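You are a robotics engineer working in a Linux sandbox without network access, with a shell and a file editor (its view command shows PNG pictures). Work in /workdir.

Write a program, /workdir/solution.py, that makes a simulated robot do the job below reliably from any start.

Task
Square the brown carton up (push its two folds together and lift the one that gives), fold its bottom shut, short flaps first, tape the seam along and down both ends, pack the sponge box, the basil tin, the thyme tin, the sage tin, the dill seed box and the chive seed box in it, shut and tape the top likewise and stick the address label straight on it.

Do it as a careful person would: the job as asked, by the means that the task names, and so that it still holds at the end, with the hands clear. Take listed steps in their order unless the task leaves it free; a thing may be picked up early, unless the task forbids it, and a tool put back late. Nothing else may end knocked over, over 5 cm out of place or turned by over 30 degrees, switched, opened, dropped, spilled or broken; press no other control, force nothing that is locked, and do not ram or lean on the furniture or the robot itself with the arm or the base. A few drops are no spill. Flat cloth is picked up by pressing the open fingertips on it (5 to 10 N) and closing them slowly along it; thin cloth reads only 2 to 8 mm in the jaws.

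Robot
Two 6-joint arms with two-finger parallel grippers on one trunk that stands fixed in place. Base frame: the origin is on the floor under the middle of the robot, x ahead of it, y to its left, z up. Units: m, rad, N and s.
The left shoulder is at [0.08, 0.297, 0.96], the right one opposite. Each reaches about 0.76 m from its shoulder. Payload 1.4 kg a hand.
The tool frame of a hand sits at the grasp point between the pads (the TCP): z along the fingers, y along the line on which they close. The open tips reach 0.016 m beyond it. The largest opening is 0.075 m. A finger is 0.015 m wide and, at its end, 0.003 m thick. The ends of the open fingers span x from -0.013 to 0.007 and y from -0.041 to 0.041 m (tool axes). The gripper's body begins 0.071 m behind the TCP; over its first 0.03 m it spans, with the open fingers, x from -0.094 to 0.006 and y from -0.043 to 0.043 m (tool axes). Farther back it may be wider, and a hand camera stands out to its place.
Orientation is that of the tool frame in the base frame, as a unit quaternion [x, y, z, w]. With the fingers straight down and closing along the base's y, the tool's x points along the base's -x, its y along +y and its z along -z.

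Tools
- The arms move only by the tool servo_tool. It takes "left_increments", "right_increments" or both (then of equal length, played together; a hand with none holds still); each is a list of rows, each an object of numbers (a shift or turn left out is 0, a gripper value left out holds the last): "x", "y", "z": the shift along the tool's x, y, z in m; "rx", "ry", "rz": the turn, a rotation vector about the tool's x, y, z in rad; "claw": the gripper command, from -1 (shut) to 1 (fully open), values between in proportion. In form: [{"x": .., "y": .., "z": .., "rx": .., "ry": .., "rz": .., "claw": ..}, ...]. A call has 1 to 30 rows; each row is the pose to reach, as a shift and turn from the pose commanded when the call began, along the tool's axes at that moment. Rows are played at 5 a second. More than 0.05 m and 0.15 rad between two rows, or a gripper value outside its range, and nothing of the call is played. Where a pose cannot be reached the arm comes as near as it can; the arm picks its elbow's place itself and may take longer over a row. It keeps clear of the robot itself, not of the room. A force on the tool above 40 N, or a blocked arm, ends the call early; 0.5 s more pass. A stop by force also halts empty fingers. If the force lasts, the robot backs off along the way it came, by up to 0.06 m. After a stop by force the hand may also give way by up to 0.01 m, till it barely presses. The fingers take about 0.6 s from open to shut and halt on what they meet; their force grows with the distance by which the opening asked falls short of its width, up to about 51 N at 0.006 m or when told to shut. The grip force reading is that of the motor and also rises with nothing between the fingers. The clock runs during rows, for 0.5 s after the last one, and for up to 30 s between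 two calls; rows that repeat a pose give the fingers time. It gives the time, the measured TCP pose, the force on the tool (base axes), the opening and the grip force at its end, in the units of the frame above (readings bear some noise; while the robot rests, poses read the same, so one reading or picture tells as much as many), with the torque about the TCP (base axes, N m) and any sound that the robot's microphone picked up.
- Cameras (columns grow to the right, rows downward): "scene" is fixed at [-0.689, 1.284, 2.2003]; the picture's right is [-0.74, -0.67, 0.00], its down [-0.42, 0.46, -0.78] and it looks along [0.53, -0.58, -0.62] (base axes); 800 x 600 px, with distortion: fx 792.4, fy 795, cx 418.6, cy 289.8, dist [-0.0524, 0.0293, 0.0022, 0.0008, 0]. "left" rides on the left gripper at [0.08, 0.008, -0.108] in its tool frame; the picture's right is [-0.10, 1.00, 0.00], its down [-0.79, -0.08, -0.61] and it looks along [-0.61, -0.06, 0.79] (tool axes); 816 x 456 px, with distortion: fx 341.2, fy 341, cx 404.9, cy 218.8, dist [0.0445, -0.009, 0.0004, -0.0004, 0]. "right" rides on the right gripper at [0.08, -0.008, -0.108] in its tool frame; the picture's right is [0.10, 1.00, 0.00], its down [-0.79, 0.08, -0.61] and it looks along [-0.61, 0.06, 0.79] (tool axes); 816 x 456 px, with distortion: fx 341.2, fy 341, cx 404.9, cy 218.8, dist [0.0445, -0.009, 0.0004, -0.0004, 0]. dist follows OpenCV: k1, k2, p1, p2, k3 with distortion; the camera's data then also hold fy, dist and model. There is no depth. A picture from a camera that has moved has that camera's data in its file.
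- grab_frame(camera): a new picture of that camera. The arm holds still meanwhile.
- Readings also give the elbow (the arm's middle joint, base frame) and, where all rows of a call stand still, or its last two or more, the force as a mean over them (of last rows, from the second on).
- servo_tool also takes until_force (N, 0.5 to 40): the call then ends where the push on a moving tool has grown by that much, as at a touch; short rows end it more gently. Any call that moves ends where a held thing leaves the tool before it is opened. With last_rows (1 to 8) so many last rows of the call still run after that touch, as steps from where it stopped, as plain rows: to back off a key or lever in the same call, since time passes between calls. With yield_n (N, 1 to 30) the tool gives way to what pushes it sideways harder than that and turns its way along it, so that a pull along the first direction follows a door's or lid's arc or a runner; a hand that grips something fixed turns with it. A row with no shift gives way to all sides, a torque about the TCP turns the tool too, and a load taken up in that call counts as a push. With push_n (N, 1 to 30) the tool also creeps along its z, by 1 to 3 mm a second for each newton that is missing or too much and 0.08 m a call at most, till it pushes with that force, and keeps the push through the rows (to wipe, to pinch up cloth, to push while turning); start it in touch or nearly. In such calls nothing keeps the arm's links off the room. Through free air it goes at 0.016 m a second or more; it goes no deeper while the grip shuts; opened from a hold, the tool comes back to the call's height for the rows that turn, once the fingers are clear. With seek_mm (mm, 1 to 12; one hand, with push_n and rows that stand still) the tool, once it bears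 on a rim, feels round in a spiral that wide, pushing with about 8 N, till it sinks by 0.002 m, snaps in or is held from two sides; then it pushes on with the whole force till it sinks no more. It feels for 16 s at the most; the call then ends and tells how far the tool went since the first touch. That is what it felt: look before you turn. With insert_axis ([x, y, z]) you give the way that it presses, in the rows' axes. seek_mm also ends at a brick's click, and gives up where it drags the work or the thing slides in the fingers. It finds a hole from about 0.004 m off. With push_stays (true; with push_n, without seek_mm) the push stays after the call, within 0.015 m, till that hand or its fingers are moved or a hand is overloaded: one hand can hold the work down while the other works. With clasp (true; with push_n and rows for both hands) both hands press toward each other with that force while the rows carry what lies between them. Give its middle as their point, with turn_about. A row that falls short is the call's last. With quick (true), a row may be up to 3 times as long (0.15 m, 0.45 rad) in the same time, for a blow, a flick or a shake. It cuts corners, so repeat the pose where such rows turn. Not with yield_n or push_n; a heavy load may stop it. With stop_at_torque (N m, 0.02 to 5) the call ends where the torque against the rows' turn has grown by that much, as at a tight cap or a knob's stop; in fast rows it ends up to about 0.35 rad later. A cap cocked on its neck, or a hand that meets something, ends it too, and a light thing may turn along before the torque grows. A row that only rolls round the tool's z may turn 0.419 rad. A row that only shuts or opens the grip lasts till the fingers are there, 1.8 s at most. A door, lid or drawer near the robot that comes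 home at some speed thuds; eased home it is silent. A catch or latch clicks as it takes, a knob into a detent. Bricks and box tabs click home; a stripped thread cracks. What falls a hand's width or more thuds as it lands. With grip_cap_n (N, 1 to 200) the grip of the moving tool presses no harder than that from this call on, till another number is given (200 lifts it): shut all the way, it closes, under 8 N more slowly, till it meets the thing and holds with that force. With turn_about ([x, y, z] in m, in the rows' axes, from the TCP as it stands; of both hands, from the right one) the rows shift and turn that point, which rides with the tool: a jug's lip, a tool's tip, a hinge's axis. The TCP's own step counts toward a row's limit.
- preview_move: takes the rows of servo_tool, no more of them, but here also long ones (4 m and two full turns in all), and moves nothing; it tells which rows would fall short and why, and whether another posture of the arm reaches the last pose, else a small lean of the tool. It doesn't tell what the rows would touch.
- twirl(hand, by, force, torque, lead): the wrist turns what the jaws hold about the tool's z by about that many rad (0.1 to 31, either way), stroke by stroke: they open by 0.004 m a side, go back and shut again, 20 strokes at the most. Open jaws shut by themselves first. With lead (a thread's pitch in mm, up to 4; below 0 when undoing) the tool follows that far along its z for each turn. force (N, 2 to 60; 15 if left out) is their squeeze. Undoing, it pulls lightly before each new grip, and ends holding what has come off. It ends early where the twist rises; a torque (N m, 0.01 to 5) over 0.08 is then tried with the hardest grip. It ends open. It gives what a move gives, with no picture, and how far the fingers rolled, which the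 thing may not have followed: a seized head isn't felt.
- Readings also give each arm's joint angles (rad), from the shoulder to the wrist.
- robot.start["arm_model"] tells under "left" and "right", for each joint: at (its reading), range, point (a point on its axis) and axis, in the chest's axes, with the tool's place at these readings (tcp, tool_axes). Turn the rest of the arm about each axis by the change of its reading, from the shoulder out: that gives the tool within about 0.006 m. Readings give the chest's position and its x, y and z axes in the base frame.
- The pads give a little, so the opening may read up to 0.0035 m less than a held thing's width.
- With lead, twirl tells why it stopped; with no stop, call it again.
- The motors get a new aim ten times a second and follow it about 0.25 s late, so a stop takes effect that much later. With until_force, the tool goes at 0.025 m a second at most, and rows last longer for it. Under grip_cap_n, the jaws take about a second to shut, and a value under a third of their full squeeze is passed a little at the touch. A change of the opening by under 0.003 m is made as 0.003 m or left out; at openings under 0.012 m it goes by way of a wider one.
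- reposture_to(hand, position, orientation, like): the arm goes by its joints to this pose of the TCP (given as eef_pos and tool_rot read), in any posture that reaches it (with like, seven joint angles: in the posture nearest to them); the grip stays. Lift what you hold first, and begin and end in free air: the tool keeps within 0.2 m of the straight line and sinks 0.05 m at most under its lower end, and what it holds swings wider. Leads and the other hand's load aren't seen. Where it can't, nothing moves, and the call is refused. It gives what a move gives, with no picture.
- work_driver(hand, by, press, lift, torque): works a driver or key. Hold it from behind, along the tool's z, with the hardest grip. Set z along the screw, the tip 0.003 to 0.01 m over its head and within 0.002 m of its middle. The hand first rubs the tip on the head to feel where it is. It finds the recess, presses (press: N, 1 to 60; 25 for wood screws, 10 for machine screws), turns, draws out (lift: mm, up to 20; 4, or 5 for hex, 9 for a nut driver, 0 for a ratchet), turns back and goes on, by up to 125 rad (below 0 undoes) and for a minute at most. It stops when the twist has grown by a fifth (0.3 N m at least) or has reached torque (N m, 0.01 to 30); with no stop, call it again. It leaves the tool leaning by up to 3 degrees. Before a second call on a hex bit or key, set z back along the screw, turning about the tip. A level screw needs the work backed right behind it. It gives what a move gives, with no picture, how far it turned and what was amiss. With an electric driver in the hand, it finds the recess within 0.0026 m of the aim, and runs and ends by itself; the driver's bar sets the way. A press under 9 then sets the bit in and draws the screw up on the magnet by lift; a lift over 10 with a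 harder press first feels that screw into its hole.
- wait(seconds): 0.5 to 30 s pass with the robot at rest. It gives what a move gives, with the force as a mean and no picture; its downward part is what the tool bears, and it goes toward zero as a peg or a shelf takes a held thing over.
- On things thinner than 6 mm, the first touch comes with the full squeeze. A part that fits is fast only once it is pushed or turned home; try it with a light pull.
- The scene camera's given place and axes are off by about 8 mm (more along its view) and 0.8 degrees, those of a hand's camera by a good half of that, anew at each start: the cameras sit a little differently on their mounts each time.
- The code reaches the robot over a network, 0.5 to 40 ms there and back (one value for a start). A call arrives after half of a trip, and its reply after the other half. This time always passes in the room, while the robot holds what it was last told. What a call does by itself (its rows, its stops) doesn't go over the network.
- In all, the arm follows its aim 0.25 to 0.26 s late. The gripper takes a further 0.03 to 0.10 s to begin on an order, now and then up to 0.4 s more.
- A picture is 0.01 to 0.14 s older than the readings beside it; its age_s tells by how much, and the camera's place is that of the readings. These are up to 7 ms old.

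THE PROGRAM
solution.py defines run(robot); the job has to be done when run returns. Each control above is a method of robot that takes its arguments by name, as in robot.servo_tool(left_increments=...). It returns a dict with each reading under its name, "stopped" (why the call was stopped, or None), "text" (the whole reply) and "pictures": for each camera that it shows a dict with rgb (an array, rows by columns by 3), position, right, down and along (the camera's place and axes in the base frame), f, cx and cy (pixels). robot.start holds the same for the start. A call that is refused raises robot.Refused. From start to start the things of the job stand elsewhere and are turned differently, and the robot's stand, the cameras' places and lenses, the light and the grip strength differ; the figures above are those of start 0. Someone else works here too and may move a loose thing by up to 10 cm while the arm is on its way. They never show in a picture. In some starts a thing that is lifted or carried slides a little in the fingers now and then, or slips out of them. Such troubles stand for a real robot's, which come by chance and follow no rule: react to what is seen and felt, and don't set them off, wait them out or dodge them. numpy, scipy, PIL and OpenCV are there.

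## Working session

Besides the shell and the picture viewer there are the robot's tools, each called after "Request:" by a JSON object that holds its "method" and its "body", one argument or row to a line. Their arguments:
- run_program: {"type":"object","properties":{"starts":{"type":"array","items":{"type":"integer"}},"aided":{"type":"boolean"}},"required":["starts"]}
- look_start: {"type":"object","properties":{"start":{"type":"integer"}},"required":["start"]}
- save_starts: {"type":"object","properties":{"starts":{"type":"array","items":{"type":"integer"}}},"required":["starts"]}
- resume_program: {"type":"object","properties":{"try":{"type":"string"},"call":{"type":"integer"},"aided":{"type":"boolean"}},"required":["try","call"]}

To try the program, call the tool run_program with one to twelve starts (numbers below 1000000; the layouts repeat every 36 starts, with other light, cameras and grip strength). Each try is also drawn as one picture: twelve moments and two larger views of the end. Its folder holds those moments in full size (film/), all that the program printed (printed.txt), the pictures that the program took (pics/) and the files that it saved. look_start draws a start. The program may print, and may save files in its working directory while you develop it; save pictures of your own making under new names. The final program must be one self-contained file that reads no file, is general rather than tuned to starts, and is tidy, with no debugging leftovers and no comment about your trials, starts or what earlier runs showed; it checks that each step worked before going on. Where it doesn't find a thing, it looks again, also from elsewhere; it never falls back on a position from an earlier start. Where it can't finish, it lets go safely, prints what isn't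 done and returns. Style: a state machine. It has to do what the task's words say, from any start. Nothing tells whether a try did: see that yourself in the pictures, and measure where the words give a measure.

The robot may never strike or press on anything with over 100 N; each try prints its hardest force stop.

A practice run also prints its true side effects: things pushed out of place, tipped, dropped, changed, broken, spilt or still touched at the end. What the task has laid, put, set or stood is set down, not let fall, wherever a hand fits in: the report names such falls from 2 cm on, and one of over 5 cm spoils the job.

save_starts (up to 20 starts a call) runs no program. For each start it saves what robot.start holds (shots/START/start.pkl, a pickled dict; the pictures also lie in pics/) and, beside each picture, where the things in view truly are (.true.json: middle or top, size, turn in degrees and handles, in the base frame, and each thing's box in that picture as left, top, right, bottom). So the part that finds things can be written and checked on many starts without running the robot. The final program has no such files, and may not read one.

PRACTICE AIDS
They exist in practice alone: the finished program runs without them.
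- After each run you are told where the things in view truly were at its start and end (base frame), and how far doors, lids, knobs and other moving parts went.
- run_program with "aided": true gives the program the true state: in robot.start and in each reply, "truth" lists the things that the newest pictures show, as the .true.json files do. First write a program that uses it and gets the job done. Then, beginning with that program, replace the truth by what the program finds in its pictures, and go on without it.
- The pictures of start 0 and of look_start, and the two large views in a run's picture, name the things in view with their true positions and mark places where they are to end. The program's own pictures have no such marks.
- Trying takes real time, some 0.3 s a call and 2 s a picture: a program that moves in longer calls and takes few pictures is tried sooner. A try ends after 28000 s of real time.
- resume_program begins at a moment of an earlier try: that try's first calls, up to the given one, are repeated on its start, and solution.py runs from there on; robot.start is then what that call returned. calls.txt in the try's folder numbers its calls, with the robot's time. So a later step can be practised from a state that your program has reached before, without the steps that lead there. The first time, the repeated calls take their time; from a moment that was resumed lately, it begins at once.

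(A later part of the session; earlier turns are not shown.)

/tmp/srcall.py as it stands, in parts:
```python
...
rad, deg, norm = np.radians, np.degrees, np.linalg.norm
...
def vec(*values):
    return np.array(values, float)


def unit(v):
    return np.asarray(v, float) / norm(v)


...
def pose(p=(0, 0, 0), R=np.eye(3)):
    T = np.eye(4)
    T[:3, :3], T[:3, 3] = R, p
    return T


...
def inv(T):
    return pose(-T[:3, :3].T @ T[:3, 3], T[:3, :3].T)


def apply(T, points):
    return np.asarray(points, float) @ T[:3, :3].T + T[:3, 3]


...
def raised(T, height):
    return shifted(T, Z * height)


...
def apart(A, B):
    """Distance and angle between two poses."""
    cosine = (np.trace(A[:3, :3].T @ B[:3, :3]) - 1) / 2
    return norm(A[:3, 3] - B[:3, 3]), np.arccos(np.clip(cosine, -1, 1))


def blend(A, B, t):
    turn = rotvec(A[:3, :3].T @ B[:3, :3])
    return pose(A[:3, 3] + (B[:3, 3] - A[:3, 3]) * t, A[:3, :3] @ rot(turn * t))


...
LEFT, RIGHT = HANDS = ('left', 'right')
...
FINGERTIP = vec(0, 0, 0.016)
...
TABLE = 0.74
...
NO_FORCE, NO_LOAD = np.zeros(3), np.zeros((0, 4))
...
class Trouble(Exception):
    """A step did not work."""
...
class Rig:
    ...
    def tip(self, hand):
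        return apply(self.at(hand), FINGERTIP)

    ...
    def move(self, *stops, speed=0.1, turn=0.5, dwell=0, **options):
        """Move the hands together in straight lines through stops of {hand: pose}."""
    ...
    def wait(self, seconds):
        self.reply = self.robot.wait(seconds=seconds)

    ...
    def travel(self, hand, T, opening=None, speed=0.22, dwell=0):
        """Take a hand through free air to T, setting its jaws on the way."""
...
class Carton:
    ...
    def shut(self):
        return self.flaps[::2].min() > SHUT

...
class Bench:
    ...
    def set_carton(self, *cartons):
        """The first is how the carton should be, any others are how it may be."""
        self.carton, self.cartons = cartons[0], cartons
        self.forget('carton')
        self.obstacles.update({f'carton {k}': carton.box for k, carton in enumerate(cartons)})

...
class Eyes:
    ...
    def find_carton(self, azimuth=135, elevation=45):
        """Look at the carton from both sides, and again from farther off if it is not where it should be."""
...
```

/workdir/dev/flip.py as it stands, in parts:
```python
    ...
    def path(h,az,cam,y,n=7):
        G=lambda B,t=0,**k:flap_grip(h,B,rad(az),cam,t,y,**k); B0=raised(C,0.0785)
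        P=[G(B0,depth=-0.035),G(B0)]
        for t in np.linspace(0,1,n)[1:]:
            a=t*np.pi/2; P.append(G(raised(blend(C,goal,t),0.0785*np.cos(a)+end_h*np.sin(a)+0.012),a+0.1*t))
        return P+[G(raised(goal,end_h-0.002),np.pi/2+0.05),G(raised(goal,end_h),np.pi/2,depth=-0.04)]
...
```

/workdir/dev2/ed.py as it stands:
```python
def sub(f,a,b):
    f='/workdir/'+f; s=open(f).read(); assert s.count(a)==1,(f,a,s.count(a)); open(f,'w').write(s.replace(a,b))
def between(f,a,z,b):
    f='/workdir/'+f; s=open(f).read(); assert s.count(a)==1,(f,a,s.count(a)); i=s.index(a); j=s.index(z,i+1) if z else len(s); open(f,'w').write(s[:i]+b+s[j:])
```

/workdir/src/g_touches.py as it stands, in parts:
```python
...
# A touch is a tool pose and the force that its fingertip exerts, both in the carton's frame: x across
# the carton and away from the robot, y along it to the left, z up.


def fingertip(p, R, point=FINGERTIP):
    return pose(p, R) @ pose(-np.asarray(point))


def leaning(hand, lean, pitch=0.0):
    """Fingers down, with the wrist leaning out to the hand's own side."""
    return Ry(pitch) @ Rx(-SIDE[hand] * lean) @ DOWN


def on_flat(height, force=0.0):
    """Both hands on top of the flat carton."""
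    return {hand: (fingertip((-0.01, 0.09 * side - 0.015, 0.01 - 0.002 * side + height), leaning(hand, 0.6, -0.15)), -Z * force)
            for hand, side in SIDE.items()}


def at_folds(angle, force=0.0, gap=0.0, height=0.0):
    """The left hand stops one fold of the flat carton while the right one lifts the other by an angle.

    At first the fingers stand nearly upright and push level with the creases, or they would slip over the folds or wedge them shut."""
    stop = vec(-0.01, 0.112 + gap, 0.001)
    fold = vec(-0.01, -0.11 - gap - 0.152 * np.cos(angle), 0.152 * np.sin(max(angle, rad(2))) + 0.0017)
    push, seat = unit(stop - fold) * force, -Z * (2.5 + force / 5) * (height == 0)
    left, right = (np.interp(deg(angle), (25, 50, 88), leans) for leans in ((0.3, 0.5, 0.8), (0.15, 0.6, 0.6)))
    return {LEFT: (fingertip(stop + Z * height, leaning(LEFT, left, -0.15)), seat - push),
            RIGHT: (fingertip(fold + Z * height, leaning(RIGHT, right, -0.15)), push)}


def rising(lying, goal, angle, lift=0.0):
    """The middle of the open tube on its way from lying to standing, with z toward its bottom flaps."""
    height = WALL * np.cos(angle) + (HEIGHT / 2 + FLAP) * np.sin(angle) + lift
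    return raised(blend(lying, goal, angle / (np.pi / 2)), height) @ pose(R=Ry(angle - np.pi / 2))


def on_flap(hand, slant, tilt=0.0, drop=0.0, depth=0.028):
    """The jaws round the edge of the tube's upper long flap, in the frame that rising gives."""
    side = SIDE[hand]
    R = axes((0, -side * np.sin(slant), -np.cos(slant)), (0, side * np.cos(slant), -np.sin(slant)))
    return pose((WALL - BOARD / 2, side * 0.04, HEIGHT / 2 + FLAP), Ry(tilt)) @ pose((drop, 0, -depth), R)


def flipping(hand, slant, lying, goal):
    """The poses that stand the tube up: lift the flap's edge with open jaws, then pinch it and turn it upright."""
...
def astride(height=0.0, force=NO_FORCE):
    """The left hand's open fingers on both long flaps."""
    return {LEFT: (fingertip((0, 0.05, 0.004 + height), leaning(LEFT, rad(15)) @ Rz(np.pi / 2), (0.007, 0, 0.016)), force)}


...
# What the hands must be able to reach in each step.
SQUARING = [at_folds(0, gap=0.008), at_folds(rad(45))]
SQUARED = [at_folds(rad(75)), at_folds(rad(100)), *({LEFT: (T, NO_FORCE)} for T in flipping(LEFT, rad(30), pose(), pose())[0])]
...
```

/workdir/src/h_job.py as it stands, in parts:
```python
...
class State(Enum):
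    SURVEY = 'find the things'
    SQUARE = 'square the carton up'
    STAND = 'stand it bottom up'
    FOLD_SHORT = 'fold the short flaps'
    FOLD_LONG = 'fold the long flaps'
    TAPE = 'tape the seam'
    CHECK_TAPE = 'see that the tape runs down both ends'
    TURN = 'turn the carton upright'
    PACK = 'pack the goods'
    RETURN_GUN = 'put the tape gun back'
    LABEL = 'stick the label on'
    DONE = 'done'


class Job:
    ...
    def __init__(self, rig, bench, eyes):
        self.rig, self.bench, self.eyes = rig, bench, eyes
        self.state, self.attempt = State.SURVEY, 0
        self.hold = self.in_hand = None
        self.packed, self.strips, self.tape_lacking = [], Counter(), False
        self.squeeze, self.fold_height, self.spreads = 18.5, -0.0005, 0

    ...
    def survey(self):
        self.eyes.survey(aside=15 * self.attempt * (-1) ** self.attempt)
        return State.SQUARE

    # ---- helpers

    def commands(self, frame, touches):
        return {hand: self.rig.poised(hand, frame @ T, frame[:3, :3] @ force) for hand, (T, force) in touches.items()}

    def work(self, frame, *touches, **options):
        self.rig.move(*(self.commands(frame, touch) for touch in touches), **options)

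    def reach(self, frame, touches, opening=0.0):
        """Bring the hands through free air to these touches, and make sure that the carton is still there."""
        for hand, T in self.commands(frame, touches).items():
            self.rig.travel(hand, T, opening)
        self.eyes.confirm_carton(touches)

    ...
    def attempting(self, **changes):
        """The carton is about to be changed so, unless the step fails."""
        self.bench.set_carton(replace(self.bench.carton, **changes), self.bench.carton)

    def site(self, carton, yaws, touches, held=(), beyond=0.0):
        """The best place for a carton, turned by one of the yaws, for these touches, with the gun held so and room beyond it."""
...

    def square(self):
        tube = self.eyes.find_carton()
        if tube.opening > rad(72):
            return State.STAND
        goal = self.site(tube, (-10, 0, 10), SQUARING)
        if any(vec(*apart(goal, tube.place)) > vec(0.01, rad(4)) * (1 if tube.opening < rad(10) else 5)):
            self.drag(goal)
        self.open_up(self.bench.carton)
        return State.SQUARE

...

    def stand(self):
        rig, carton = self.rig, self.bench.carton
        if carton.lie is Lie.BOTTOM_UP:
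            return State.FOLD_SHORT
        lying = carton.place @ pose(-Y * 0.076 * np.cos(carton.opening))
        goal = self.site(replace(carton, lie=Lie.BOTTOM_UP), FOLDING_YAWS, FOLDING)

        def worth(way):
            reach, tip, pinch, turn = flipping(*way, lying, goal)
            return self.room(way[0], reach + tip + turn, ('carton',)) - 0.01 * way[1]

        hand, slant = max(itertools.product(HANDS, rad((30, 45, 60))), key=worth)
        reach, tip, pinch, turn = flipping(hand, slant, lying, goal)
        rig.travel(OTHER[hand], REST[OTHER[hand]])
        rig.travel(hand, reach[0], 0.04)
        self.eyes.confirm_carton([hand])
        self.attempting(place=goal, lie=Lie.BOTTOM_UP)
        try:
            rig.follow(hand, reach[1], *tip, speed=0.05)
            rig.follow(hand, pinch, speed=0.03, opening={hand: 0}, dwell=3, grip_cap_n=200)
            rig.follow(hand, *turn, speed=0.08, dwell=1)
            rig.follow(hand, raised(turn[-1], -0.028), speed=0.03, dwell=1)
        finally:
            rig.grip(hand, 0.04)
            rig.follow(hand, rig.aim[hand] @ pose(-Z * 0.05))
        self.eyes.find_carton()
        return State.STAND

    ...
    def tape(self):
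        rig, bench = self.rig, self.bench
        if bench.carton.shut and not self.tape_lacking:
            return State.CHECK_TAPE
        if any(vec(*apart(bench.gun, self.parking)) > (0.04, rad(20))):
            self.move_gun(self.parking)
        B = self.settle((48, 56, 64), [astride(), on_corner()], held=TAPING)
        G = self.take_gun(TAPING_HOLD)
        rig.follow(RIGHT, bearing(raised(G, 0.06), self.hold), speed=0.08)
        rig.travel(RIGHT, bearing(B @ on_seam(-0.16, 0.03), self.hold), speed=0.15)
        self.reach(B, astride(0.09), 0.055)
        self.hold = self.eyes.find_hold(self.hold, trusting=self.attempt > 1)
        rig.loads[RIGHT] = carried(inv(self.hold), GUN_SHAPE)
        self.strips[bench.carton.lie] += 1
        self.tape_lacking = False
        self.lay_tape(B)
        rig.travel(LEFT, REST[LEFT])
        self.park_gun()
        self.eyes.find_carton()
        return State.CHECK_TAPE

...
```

```bash
cd /workdir; cp -r src /tmp/src_ctx17a; cat > /tmp/e1.py <<'EOF'
import sys; sys.path.insert(0,'dev2')
from ed import *
between('src/g_touches.py','def at_folds(','def rising(','''def at_folds(angle, force=0.0, gap=0.0, height=0.0):
    """The left hand stops one fold of the flat carton while the right one lifts the other by an angle.

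    At first the fingers stand nearly upright and push level with the creases, or they would slip over the folds or wedge them shut."""
    stop = vec(-0.01, 0.112 + gap, 0.001)
    fold = vec(-0.01, -0.11 - gap - 0.152 * np.cos(angle), 0.152 * np.sin(max(angle, rad(2))) + 0.0017)
    push, seat = unit(stop - fold) * force, -Z * (2.5 + force / 5) * (height == 0)
    left, right = np.interp(deg(angle), (25, 85, 110), (0.3, 0.65, 0.95)), np.interp(deg(angle), (25, 45), (0.15, 0))
    return {LEFT: (fingertip(stop + Z * height, leaning(LEFT, left, -0.15)), seat - push),
            RIGHT: (fingertip(fold + Z * height, leaning(RIGHT, right, -0.15)), push)}


def over_fold(angle, force=NO_FORCE, gap=0.0, height=0.0):
    """The right hand's open jaws on the lifted fold, with one fingertip on top of the tube and the other behind the fold."""
    depth = CAGE * np.sin(0.35)
    p = vec(-0.01, -0.113 - gap - 0.152 * np.cos(angle) + depth * min(0.365, 1 / np.tan(angle)), 0.152 * np.sin(angle) + 0.001 - depth + height)
    return {RIGHT: (fingertip(p, leaning(RIGHT, 0.35, -0.15), (0, -CAGE / 2, 0.016)), force)}


def caging(angle, force=0.0, gap=0.0, height=0.0):
    """The right hand has the lifted fold in its open jaws, while the left one stops the other fold."""
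    touches = at_folds(angle, force, gap, height)
    return touches | over_fold(angle, touches[RIGHT][1], gap, height)


''')
sub('src/g_touches.py','''# across the carton''','''# across the carton''') if 0 else None
sub('src/g_touches.py','''to the left, z up.

''','''to the left, z up.

CAGE = 0.045  # how far the jaws are open round a fold

''')
between('src/g_touches.py','SQUARING = [','FOLDING_YAWS','''SQUARING = [at_folds(0, gap=0.008), at_folds(rad(48)), caging(rad(25), gap=0.012)]
SQUARED = [caging(rad(75)), caging(rad(112)), over_fold(rad(140)),
           *({LEFT: (T, NO_FORCE)} for T in flipping(LEFT, rad(30), pose(), pose())[0])]
''')
sub('src/h_job.py',"""    SQUARE = 'square the carton up'
""","""    OPEN = 'open the flat carton'
    SQUARE = 'square it up'
""")
sub('src/h_job.py',"""        return State.SQUARE

    # ---- helpers""","""        return State.OPEN

    # ---- helpers""")
sub('src/h_job.py','self.squeeze, self.fold_height, self.spreads = 18.5, -0.0005, 0','self.squeeze, self.fold_height, self.spreads = 22, -0.0005, 0')
sub('src/h_job.py','''    def reach(self, frame, touches, opening=0.0):
        """Bring the hands through free air to these touches, and make sure that the carton is still there."""
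        for hand, T in self.commands(frame, touches).items():
            self.rig.travel(hand, T, opening)
''','''    def reach(self, frame, touches, **openings):
        """Bring the hands through free air to these touches, and make sure that the carton is still there."""
        for hand, T in self.commands(frame, touches).items():
            self.rig.travel(hand, T, openings.get(hand, 0.0))
''')
sub('src/h_job.py','self.reach(B, astride(0.09), 0.055)','self.reach(B, astride(0.09), left=0.055)')
between('src/h_job.py','    def square(self):','    def stand(self):','''    def open(self):
        tube = self.eyes.find_carton()
        if tube.opening > rad(15):
            return State.SQUARE
        goal = self.site(tube, (-10, 0, 10), SQUARING)
        if any(vec(*apart(goal, tube.place)) > (0.015, rad(12))):
            self.drag(goal)
        self.break_open(self.bench.carton.place)
        return State.OPEN

    def drag(self, goal):
        start = self.bench.carton.place
        self.reach(start, on_flat(0.05))
        self.work(start, on_flat(0.006), on_flat(0, 5), speed=0.06, dwell=2)
        self.attempting(place=goal)
        self.rig.move(*(self.commands(blend(start, goal, t), on_flat(0, 5)) for t in (0.33, 0.67, 1)),
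                      speed=0.04, turn=0.2, dwell=2)
        self.work(goal, on_flat(0.05))
        self.eyes.find_carton()

    def feel_table(self, C, hands):
        """How much higher than reckoned each of these hands finds the table, beside the flat carton's folds."""
        touches = {hand: at_folds(0, gap=0.012)[hand][0] for hand in hands}
        self.work(C, {hand: (raised(T, -apply(T, FINGERTIP)[2] - 0.003), -3 * Z) for hand, T in touches.items()}, speed=0.04, dwell=2)
        return Counter({hand: self.rig.tip(hand)[2] - TABLE - 0.0007 for hand in hands})

    def break_open(self, C):
        """Push the folds together and lift the one that gives, till the creases take a set."""
        rig, squeeze = self.rig, self.squeeze
        self.reach(C, at_folds(0, gap=0.012, height=0.05))
        table = self.feel_table(C, HANDS)
        table[RIGHT] += self.fold_height

        def folds(angle, *how, **where):
            return lifted(at_folds(rad(angle), *how, **where), table)

        self.work(C, folds(0, gap=0.012, height=0.002), folds(0, gap=0.002, height=0.001), speed=0.04, dwell=1)
        self.work(C, folds(0, gap=-0.003, height=0.0005), folds(0, 3, -0.003), folds(0, 5), speed=0.025, dwell=1)
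        table[RIGHT] += 0.8 * (apply(C @ folds(0)[RIGHT][0], FINGERTIP) - rig.tip(RIGHT))[2]
        self.work(C, folds(0, 5), folds(0, 8), speed=0.025, dwell=1)
        self.work(C, folds(2.5, 12), folds(3.5, 15), folds(6, squeeze - 3), speed=0.03, dwell=3)
        if norm(rig.tip(LEFT) - rig.tip(RIGHT)) < 0.335:
            self.work(C, folds(6, 11), folds(3, 6), folds(0), at_folds(0, gap=0.012, height=0.02), speed=0.04)
            self.fold_height -= 0.001
            raise Trouble('a finger slipped over a fold')
        self.attempting(opening=rad(28))
        self.squeeze, self.fold_height = min(squeeze + 3, 28), self.fold_height + 0.0005
        self.work(C, folds(11, squeeze), folds(18, squeeze), folds(26, squeeze - 3), folds(36, squeeze - 7), folds(46, 12), speed=0.04)
        rig.wait(5)
        self.work(C, folds(36, 8), folds(24, 5), folds(12, 2), folds(12, gap=0.02, height=0.01), speed=0.04)

    def square(self):
        """Push the tube upright, where there is room for it, and lay it over the other way so that it springs back to square."""
        tube = self.bench.carton
        C, start = tube.place, deg(tube.opening)
        if not 15 < start < 72:
            return State.OPEN if start <= 15 else State.STAND
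        goal = self.site(replace(tube, place=C @ pose(-0.12 * Y), opening=rad(150)), (-10, 0, 10), SQUARED)
        self.reach(C, caging(tube.opening, gap=0.014, height=0.04), right=CAGE)
        table = self.feel_table(C, [LEFT])

        def folds(angle, *how, **where):
            return lifted(caging(rad(angle), *how, **where), table)

        self.work(C, folds(start, gap=0.012, height=0.003), folds(start, gap=-0.002, height=0.001), folds(start, 5), speed=0.03, dwell=1)
        self.bench.set_carton(replace(tube, place=goal, opening=rad(85)), replace(tube, place=goal, opening=rad(45)), tube)
        easing = ((22, 17, 0), (33, 14, 0), (45, 11, 0), (55, 9, 0.15), (65, 7, 0.4), (78, 5.5, 1))
        self.rig.move(*(self.commands(blend(C, goal, part), folds(angle, force, height=0.0015 * (part > 0)))
                        for angle, force, part in easing if angle > start), speed=0.04, turn=0.3, dwell=2)
        self.lay_over(goal @ pose(Y * np.clip(apply(inv(goal), self.rig.tip(LEFT))[1] - 0.112, -0.01, 0.02)), table)
        self.eyes.find_carton()
        return State.SQUARE

    def lay_over(self, C, table):
        """The left hand keeps the tube from sliding as long as there is room for it; then the right one presses the tube down."""
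        def over(angle, inward=0.0, down=0.0, **where):
            return over_fold(rad(angle), vec(0, inward, -down), **where)

        def stop(angle, force=0.0, gap=0.0, height=0.001):
            return lifted({LEFT: at_folds(rad(angle), force, gap, height)[LEFT]}, table)

        self.work(C, over(90, 4, 5) | stop(90, 3), over(102, 3, 9) | stop(102, 2), over(113, 2, 12) | stop(113), speed=0.04, dwell=2)
        self.work(C, stop(113, 0, 0.05, 0.03), stop(113, 0, 0.14, 0.11), stop(0, 0, 0.24, 0.2))
        self.work(C, over(122, 0, 12), over(131, 0, 10), over(139, 0, 8), speed=0.04, dwell=10)
        self.work(C, *(over(angle, gap=0.003) for angle in (130, 118, 105, 90)), over(88, gap=0.02, height=0.04), speed=0.05)

''')
sub('src/g_touches.py','''def on_flat(''','''def lifted(touches, heights):
    return {hand: (raised(T, heights[hand]), force) for hand, (T, force) in touches.items()}


def on_flat(''')
EOF
python3 /tmp/e1.py; cat dev2/fk.sh; sed -n '/^def carton_in/,/^def /p' src/e_zmodels.py; sed -n '/^def carton_fit/,/^def /p' src/e_zmodels.py;  sed -n '/def swept/,/def /p' src/e_zmodels.py
```

```text
#!/bin/bash
cd /workdir; export OMP_NUM_THREADS=1 OPENBLAS_NUM_THREADS=1; mkdir -p /tmp/fk
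echo "$@" | tr ' ' '\n' | xargs -P2 -I{} sh -c 'python dev/fake.py {} 0 > /tmp/fk/{}.txt 2>&1'
for k in "$@"; do echo -n "== $k $(grep -o "DONE[0-9]* [0-9]*" /tmp/fk/$k.txt | tail -1) "; sed "s,[A-Z_]*[0-9]\+ [0-9]\+; ,,g" /tmp/fk/$k.txt | grep -v "^ at\|MARK\|^clock\|^calib\|'feeder'.*label" | awk '{c[$0]++; if(c[$0]==1) print}' | head -8 | tr '\n' ';' | cut -c1-420; echo; done | grep -v '^$'
def carton_in(views, guesses, reach):
    """The best fit within reach of the guesses, with the flaps that stand free set as they are seen."""
    def sizes(fit):
        carton = carton_of(fit)
        free = carton.lie in (Lie.BOTTOM_UP, Lie.UPRIGHT) and not carton.shut
        return np.r_[0.01, 0.01, 0.05, 0.002, 0.04, 1e-6 + 0.05 * free * vec(1, carton.gaping, 1, carton.gaping)]

    guesses = [*guesses, *(replace(guess, flaps=SPRUNG) for guess in guesses if guess.shut)]
    fits = [fit for guess in guesses for fit in carton_fit(guess, views).swept(reach, 0.15 + 4 * reach, 4)]
    fit = best(fit.polished(sizes(fit)) for fit in fits)
    carton = carton_of(fit)
    if carton.lie is Lie.TUBE:
        fit = fit.scanned(4, rad(range(2, 130, 4)))
    elif carton.lie is not Lie.ON_SIDE and not carton.shut:
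        for flap in (0, 2):
            fit = fit.scanned(5 + flap, rad(range(-12, 70 if carton.flaps[1::2].max() > rad(40) else 25, 6)), 50, flap)
        for flap in (1, 3) if carton_of(fit).gaping else ():
            fit = fit.scanned(5 + flap, rad(range(-12, 105, 6)), 30, flap)
    return fit.refined(sizes(fit))


def rigid(parts, base=0.0):
def carton_fit(carton, views):
    values = np.r_[carton.place[:2, 3], yaw_of(carton.place), 0, carton.opening, carton.flaps]
    return Fit(functools.partial(carton_shape, carton.lie), values, views)


def carton_of(fit):
    def swept(self, reach, turn, count, width=4):
        """The likeliest places within reach for a model whose first values are x, y and yaw."""
        pivot = self.points[0].mean(0) * (1, 1, 0)
        size = norm((self.points[0] - pivot)[:, :2], axis=1).max()
        pitch = 0.0045 * width * np.median([norm(view.pose[:3, 3] - self.points[0].mean(0)) for view in self.views])
        steps = [step * np.arange(-(span // step), span // step + 1) for span, step in ((reach, pitch), (reach, pitch), (turn, 1.4 * pitch / size))]
        shifts = grid(steps[0], steps[1], [0])
        few = copy.copy(self)
        used = np.unique(np.concatenate([seen[::3] for seen in self.seen]))
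        few.seen = [np.flatnonzero(np.isin(used, seen[::3])) for seen in self.seen]
        turned = [(self.points[:, None, used] - pivot) @ Rz(a).T + pivot for a in steps[2]]
        scores = np.stack([few.support(points + shifts[:, None], width) for points in turned], -1).reshape(tuple(map(len, steps)))
        peaks = np.argwhere(scores == maximum_filter(scores, 3))
        fits = []
        for i, j, k in peaks[np.argsort(-scores[tuple(peaks.T)])[:count]]:
            place = Rz(steps[2][k]) @ (vec(*self.values[:2], 0) - pivot) + pivot
            fits.append(self.at([place[0] + steps[0][i], place[1] + steps[1][j], self.values[2] + steps[2][k], *self.values[3:]]))
        return fits

    def only(self, solid):
```

```bash
cd /workdir && ls src dev2 && wc -l src/*.py
```

```text
dev2:
an.py
bg
cache.py
cf.py
cn.sh
data.py
ed.py
err0.pkl
err16.pkl
err18.pkl
err19.pkl
err2.pkl
err3.pkl
err5.pkl
err7.pkl
fk.sh
lab.py
last.sh
lf.sh
lg.sh
lg2.sh
lk.py
ls.sh
mk.sh
mk3.sh
odd.py
over.py
over3.py
pk.py
py
sm.py
start
t1.py
tc.py
tcs.py
x1.py
x10.py
x11.py
x12.py
x2.py
x3.py
x4.py
x5.py
x6.py
x7.py
x8.py
x9.py
y1.py
y2.py

src:
a_geometry.py
b_arms.py
c_rig.py
d_sight.py
e_things.py
e_zmodels.py
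f_eyes.py
g_touches.py
h_job.py
   137 src/a_geometry.py
   142 src/b_arms.py
   259 src/c_rig.py
   210 src/d_sight.py
   167 src/e_things.py
   358 src/e_zmodels.py
   223 src/f_eyes.py
   212 src/g_touches.py
   678 src/h_job.py
  2386 total
```

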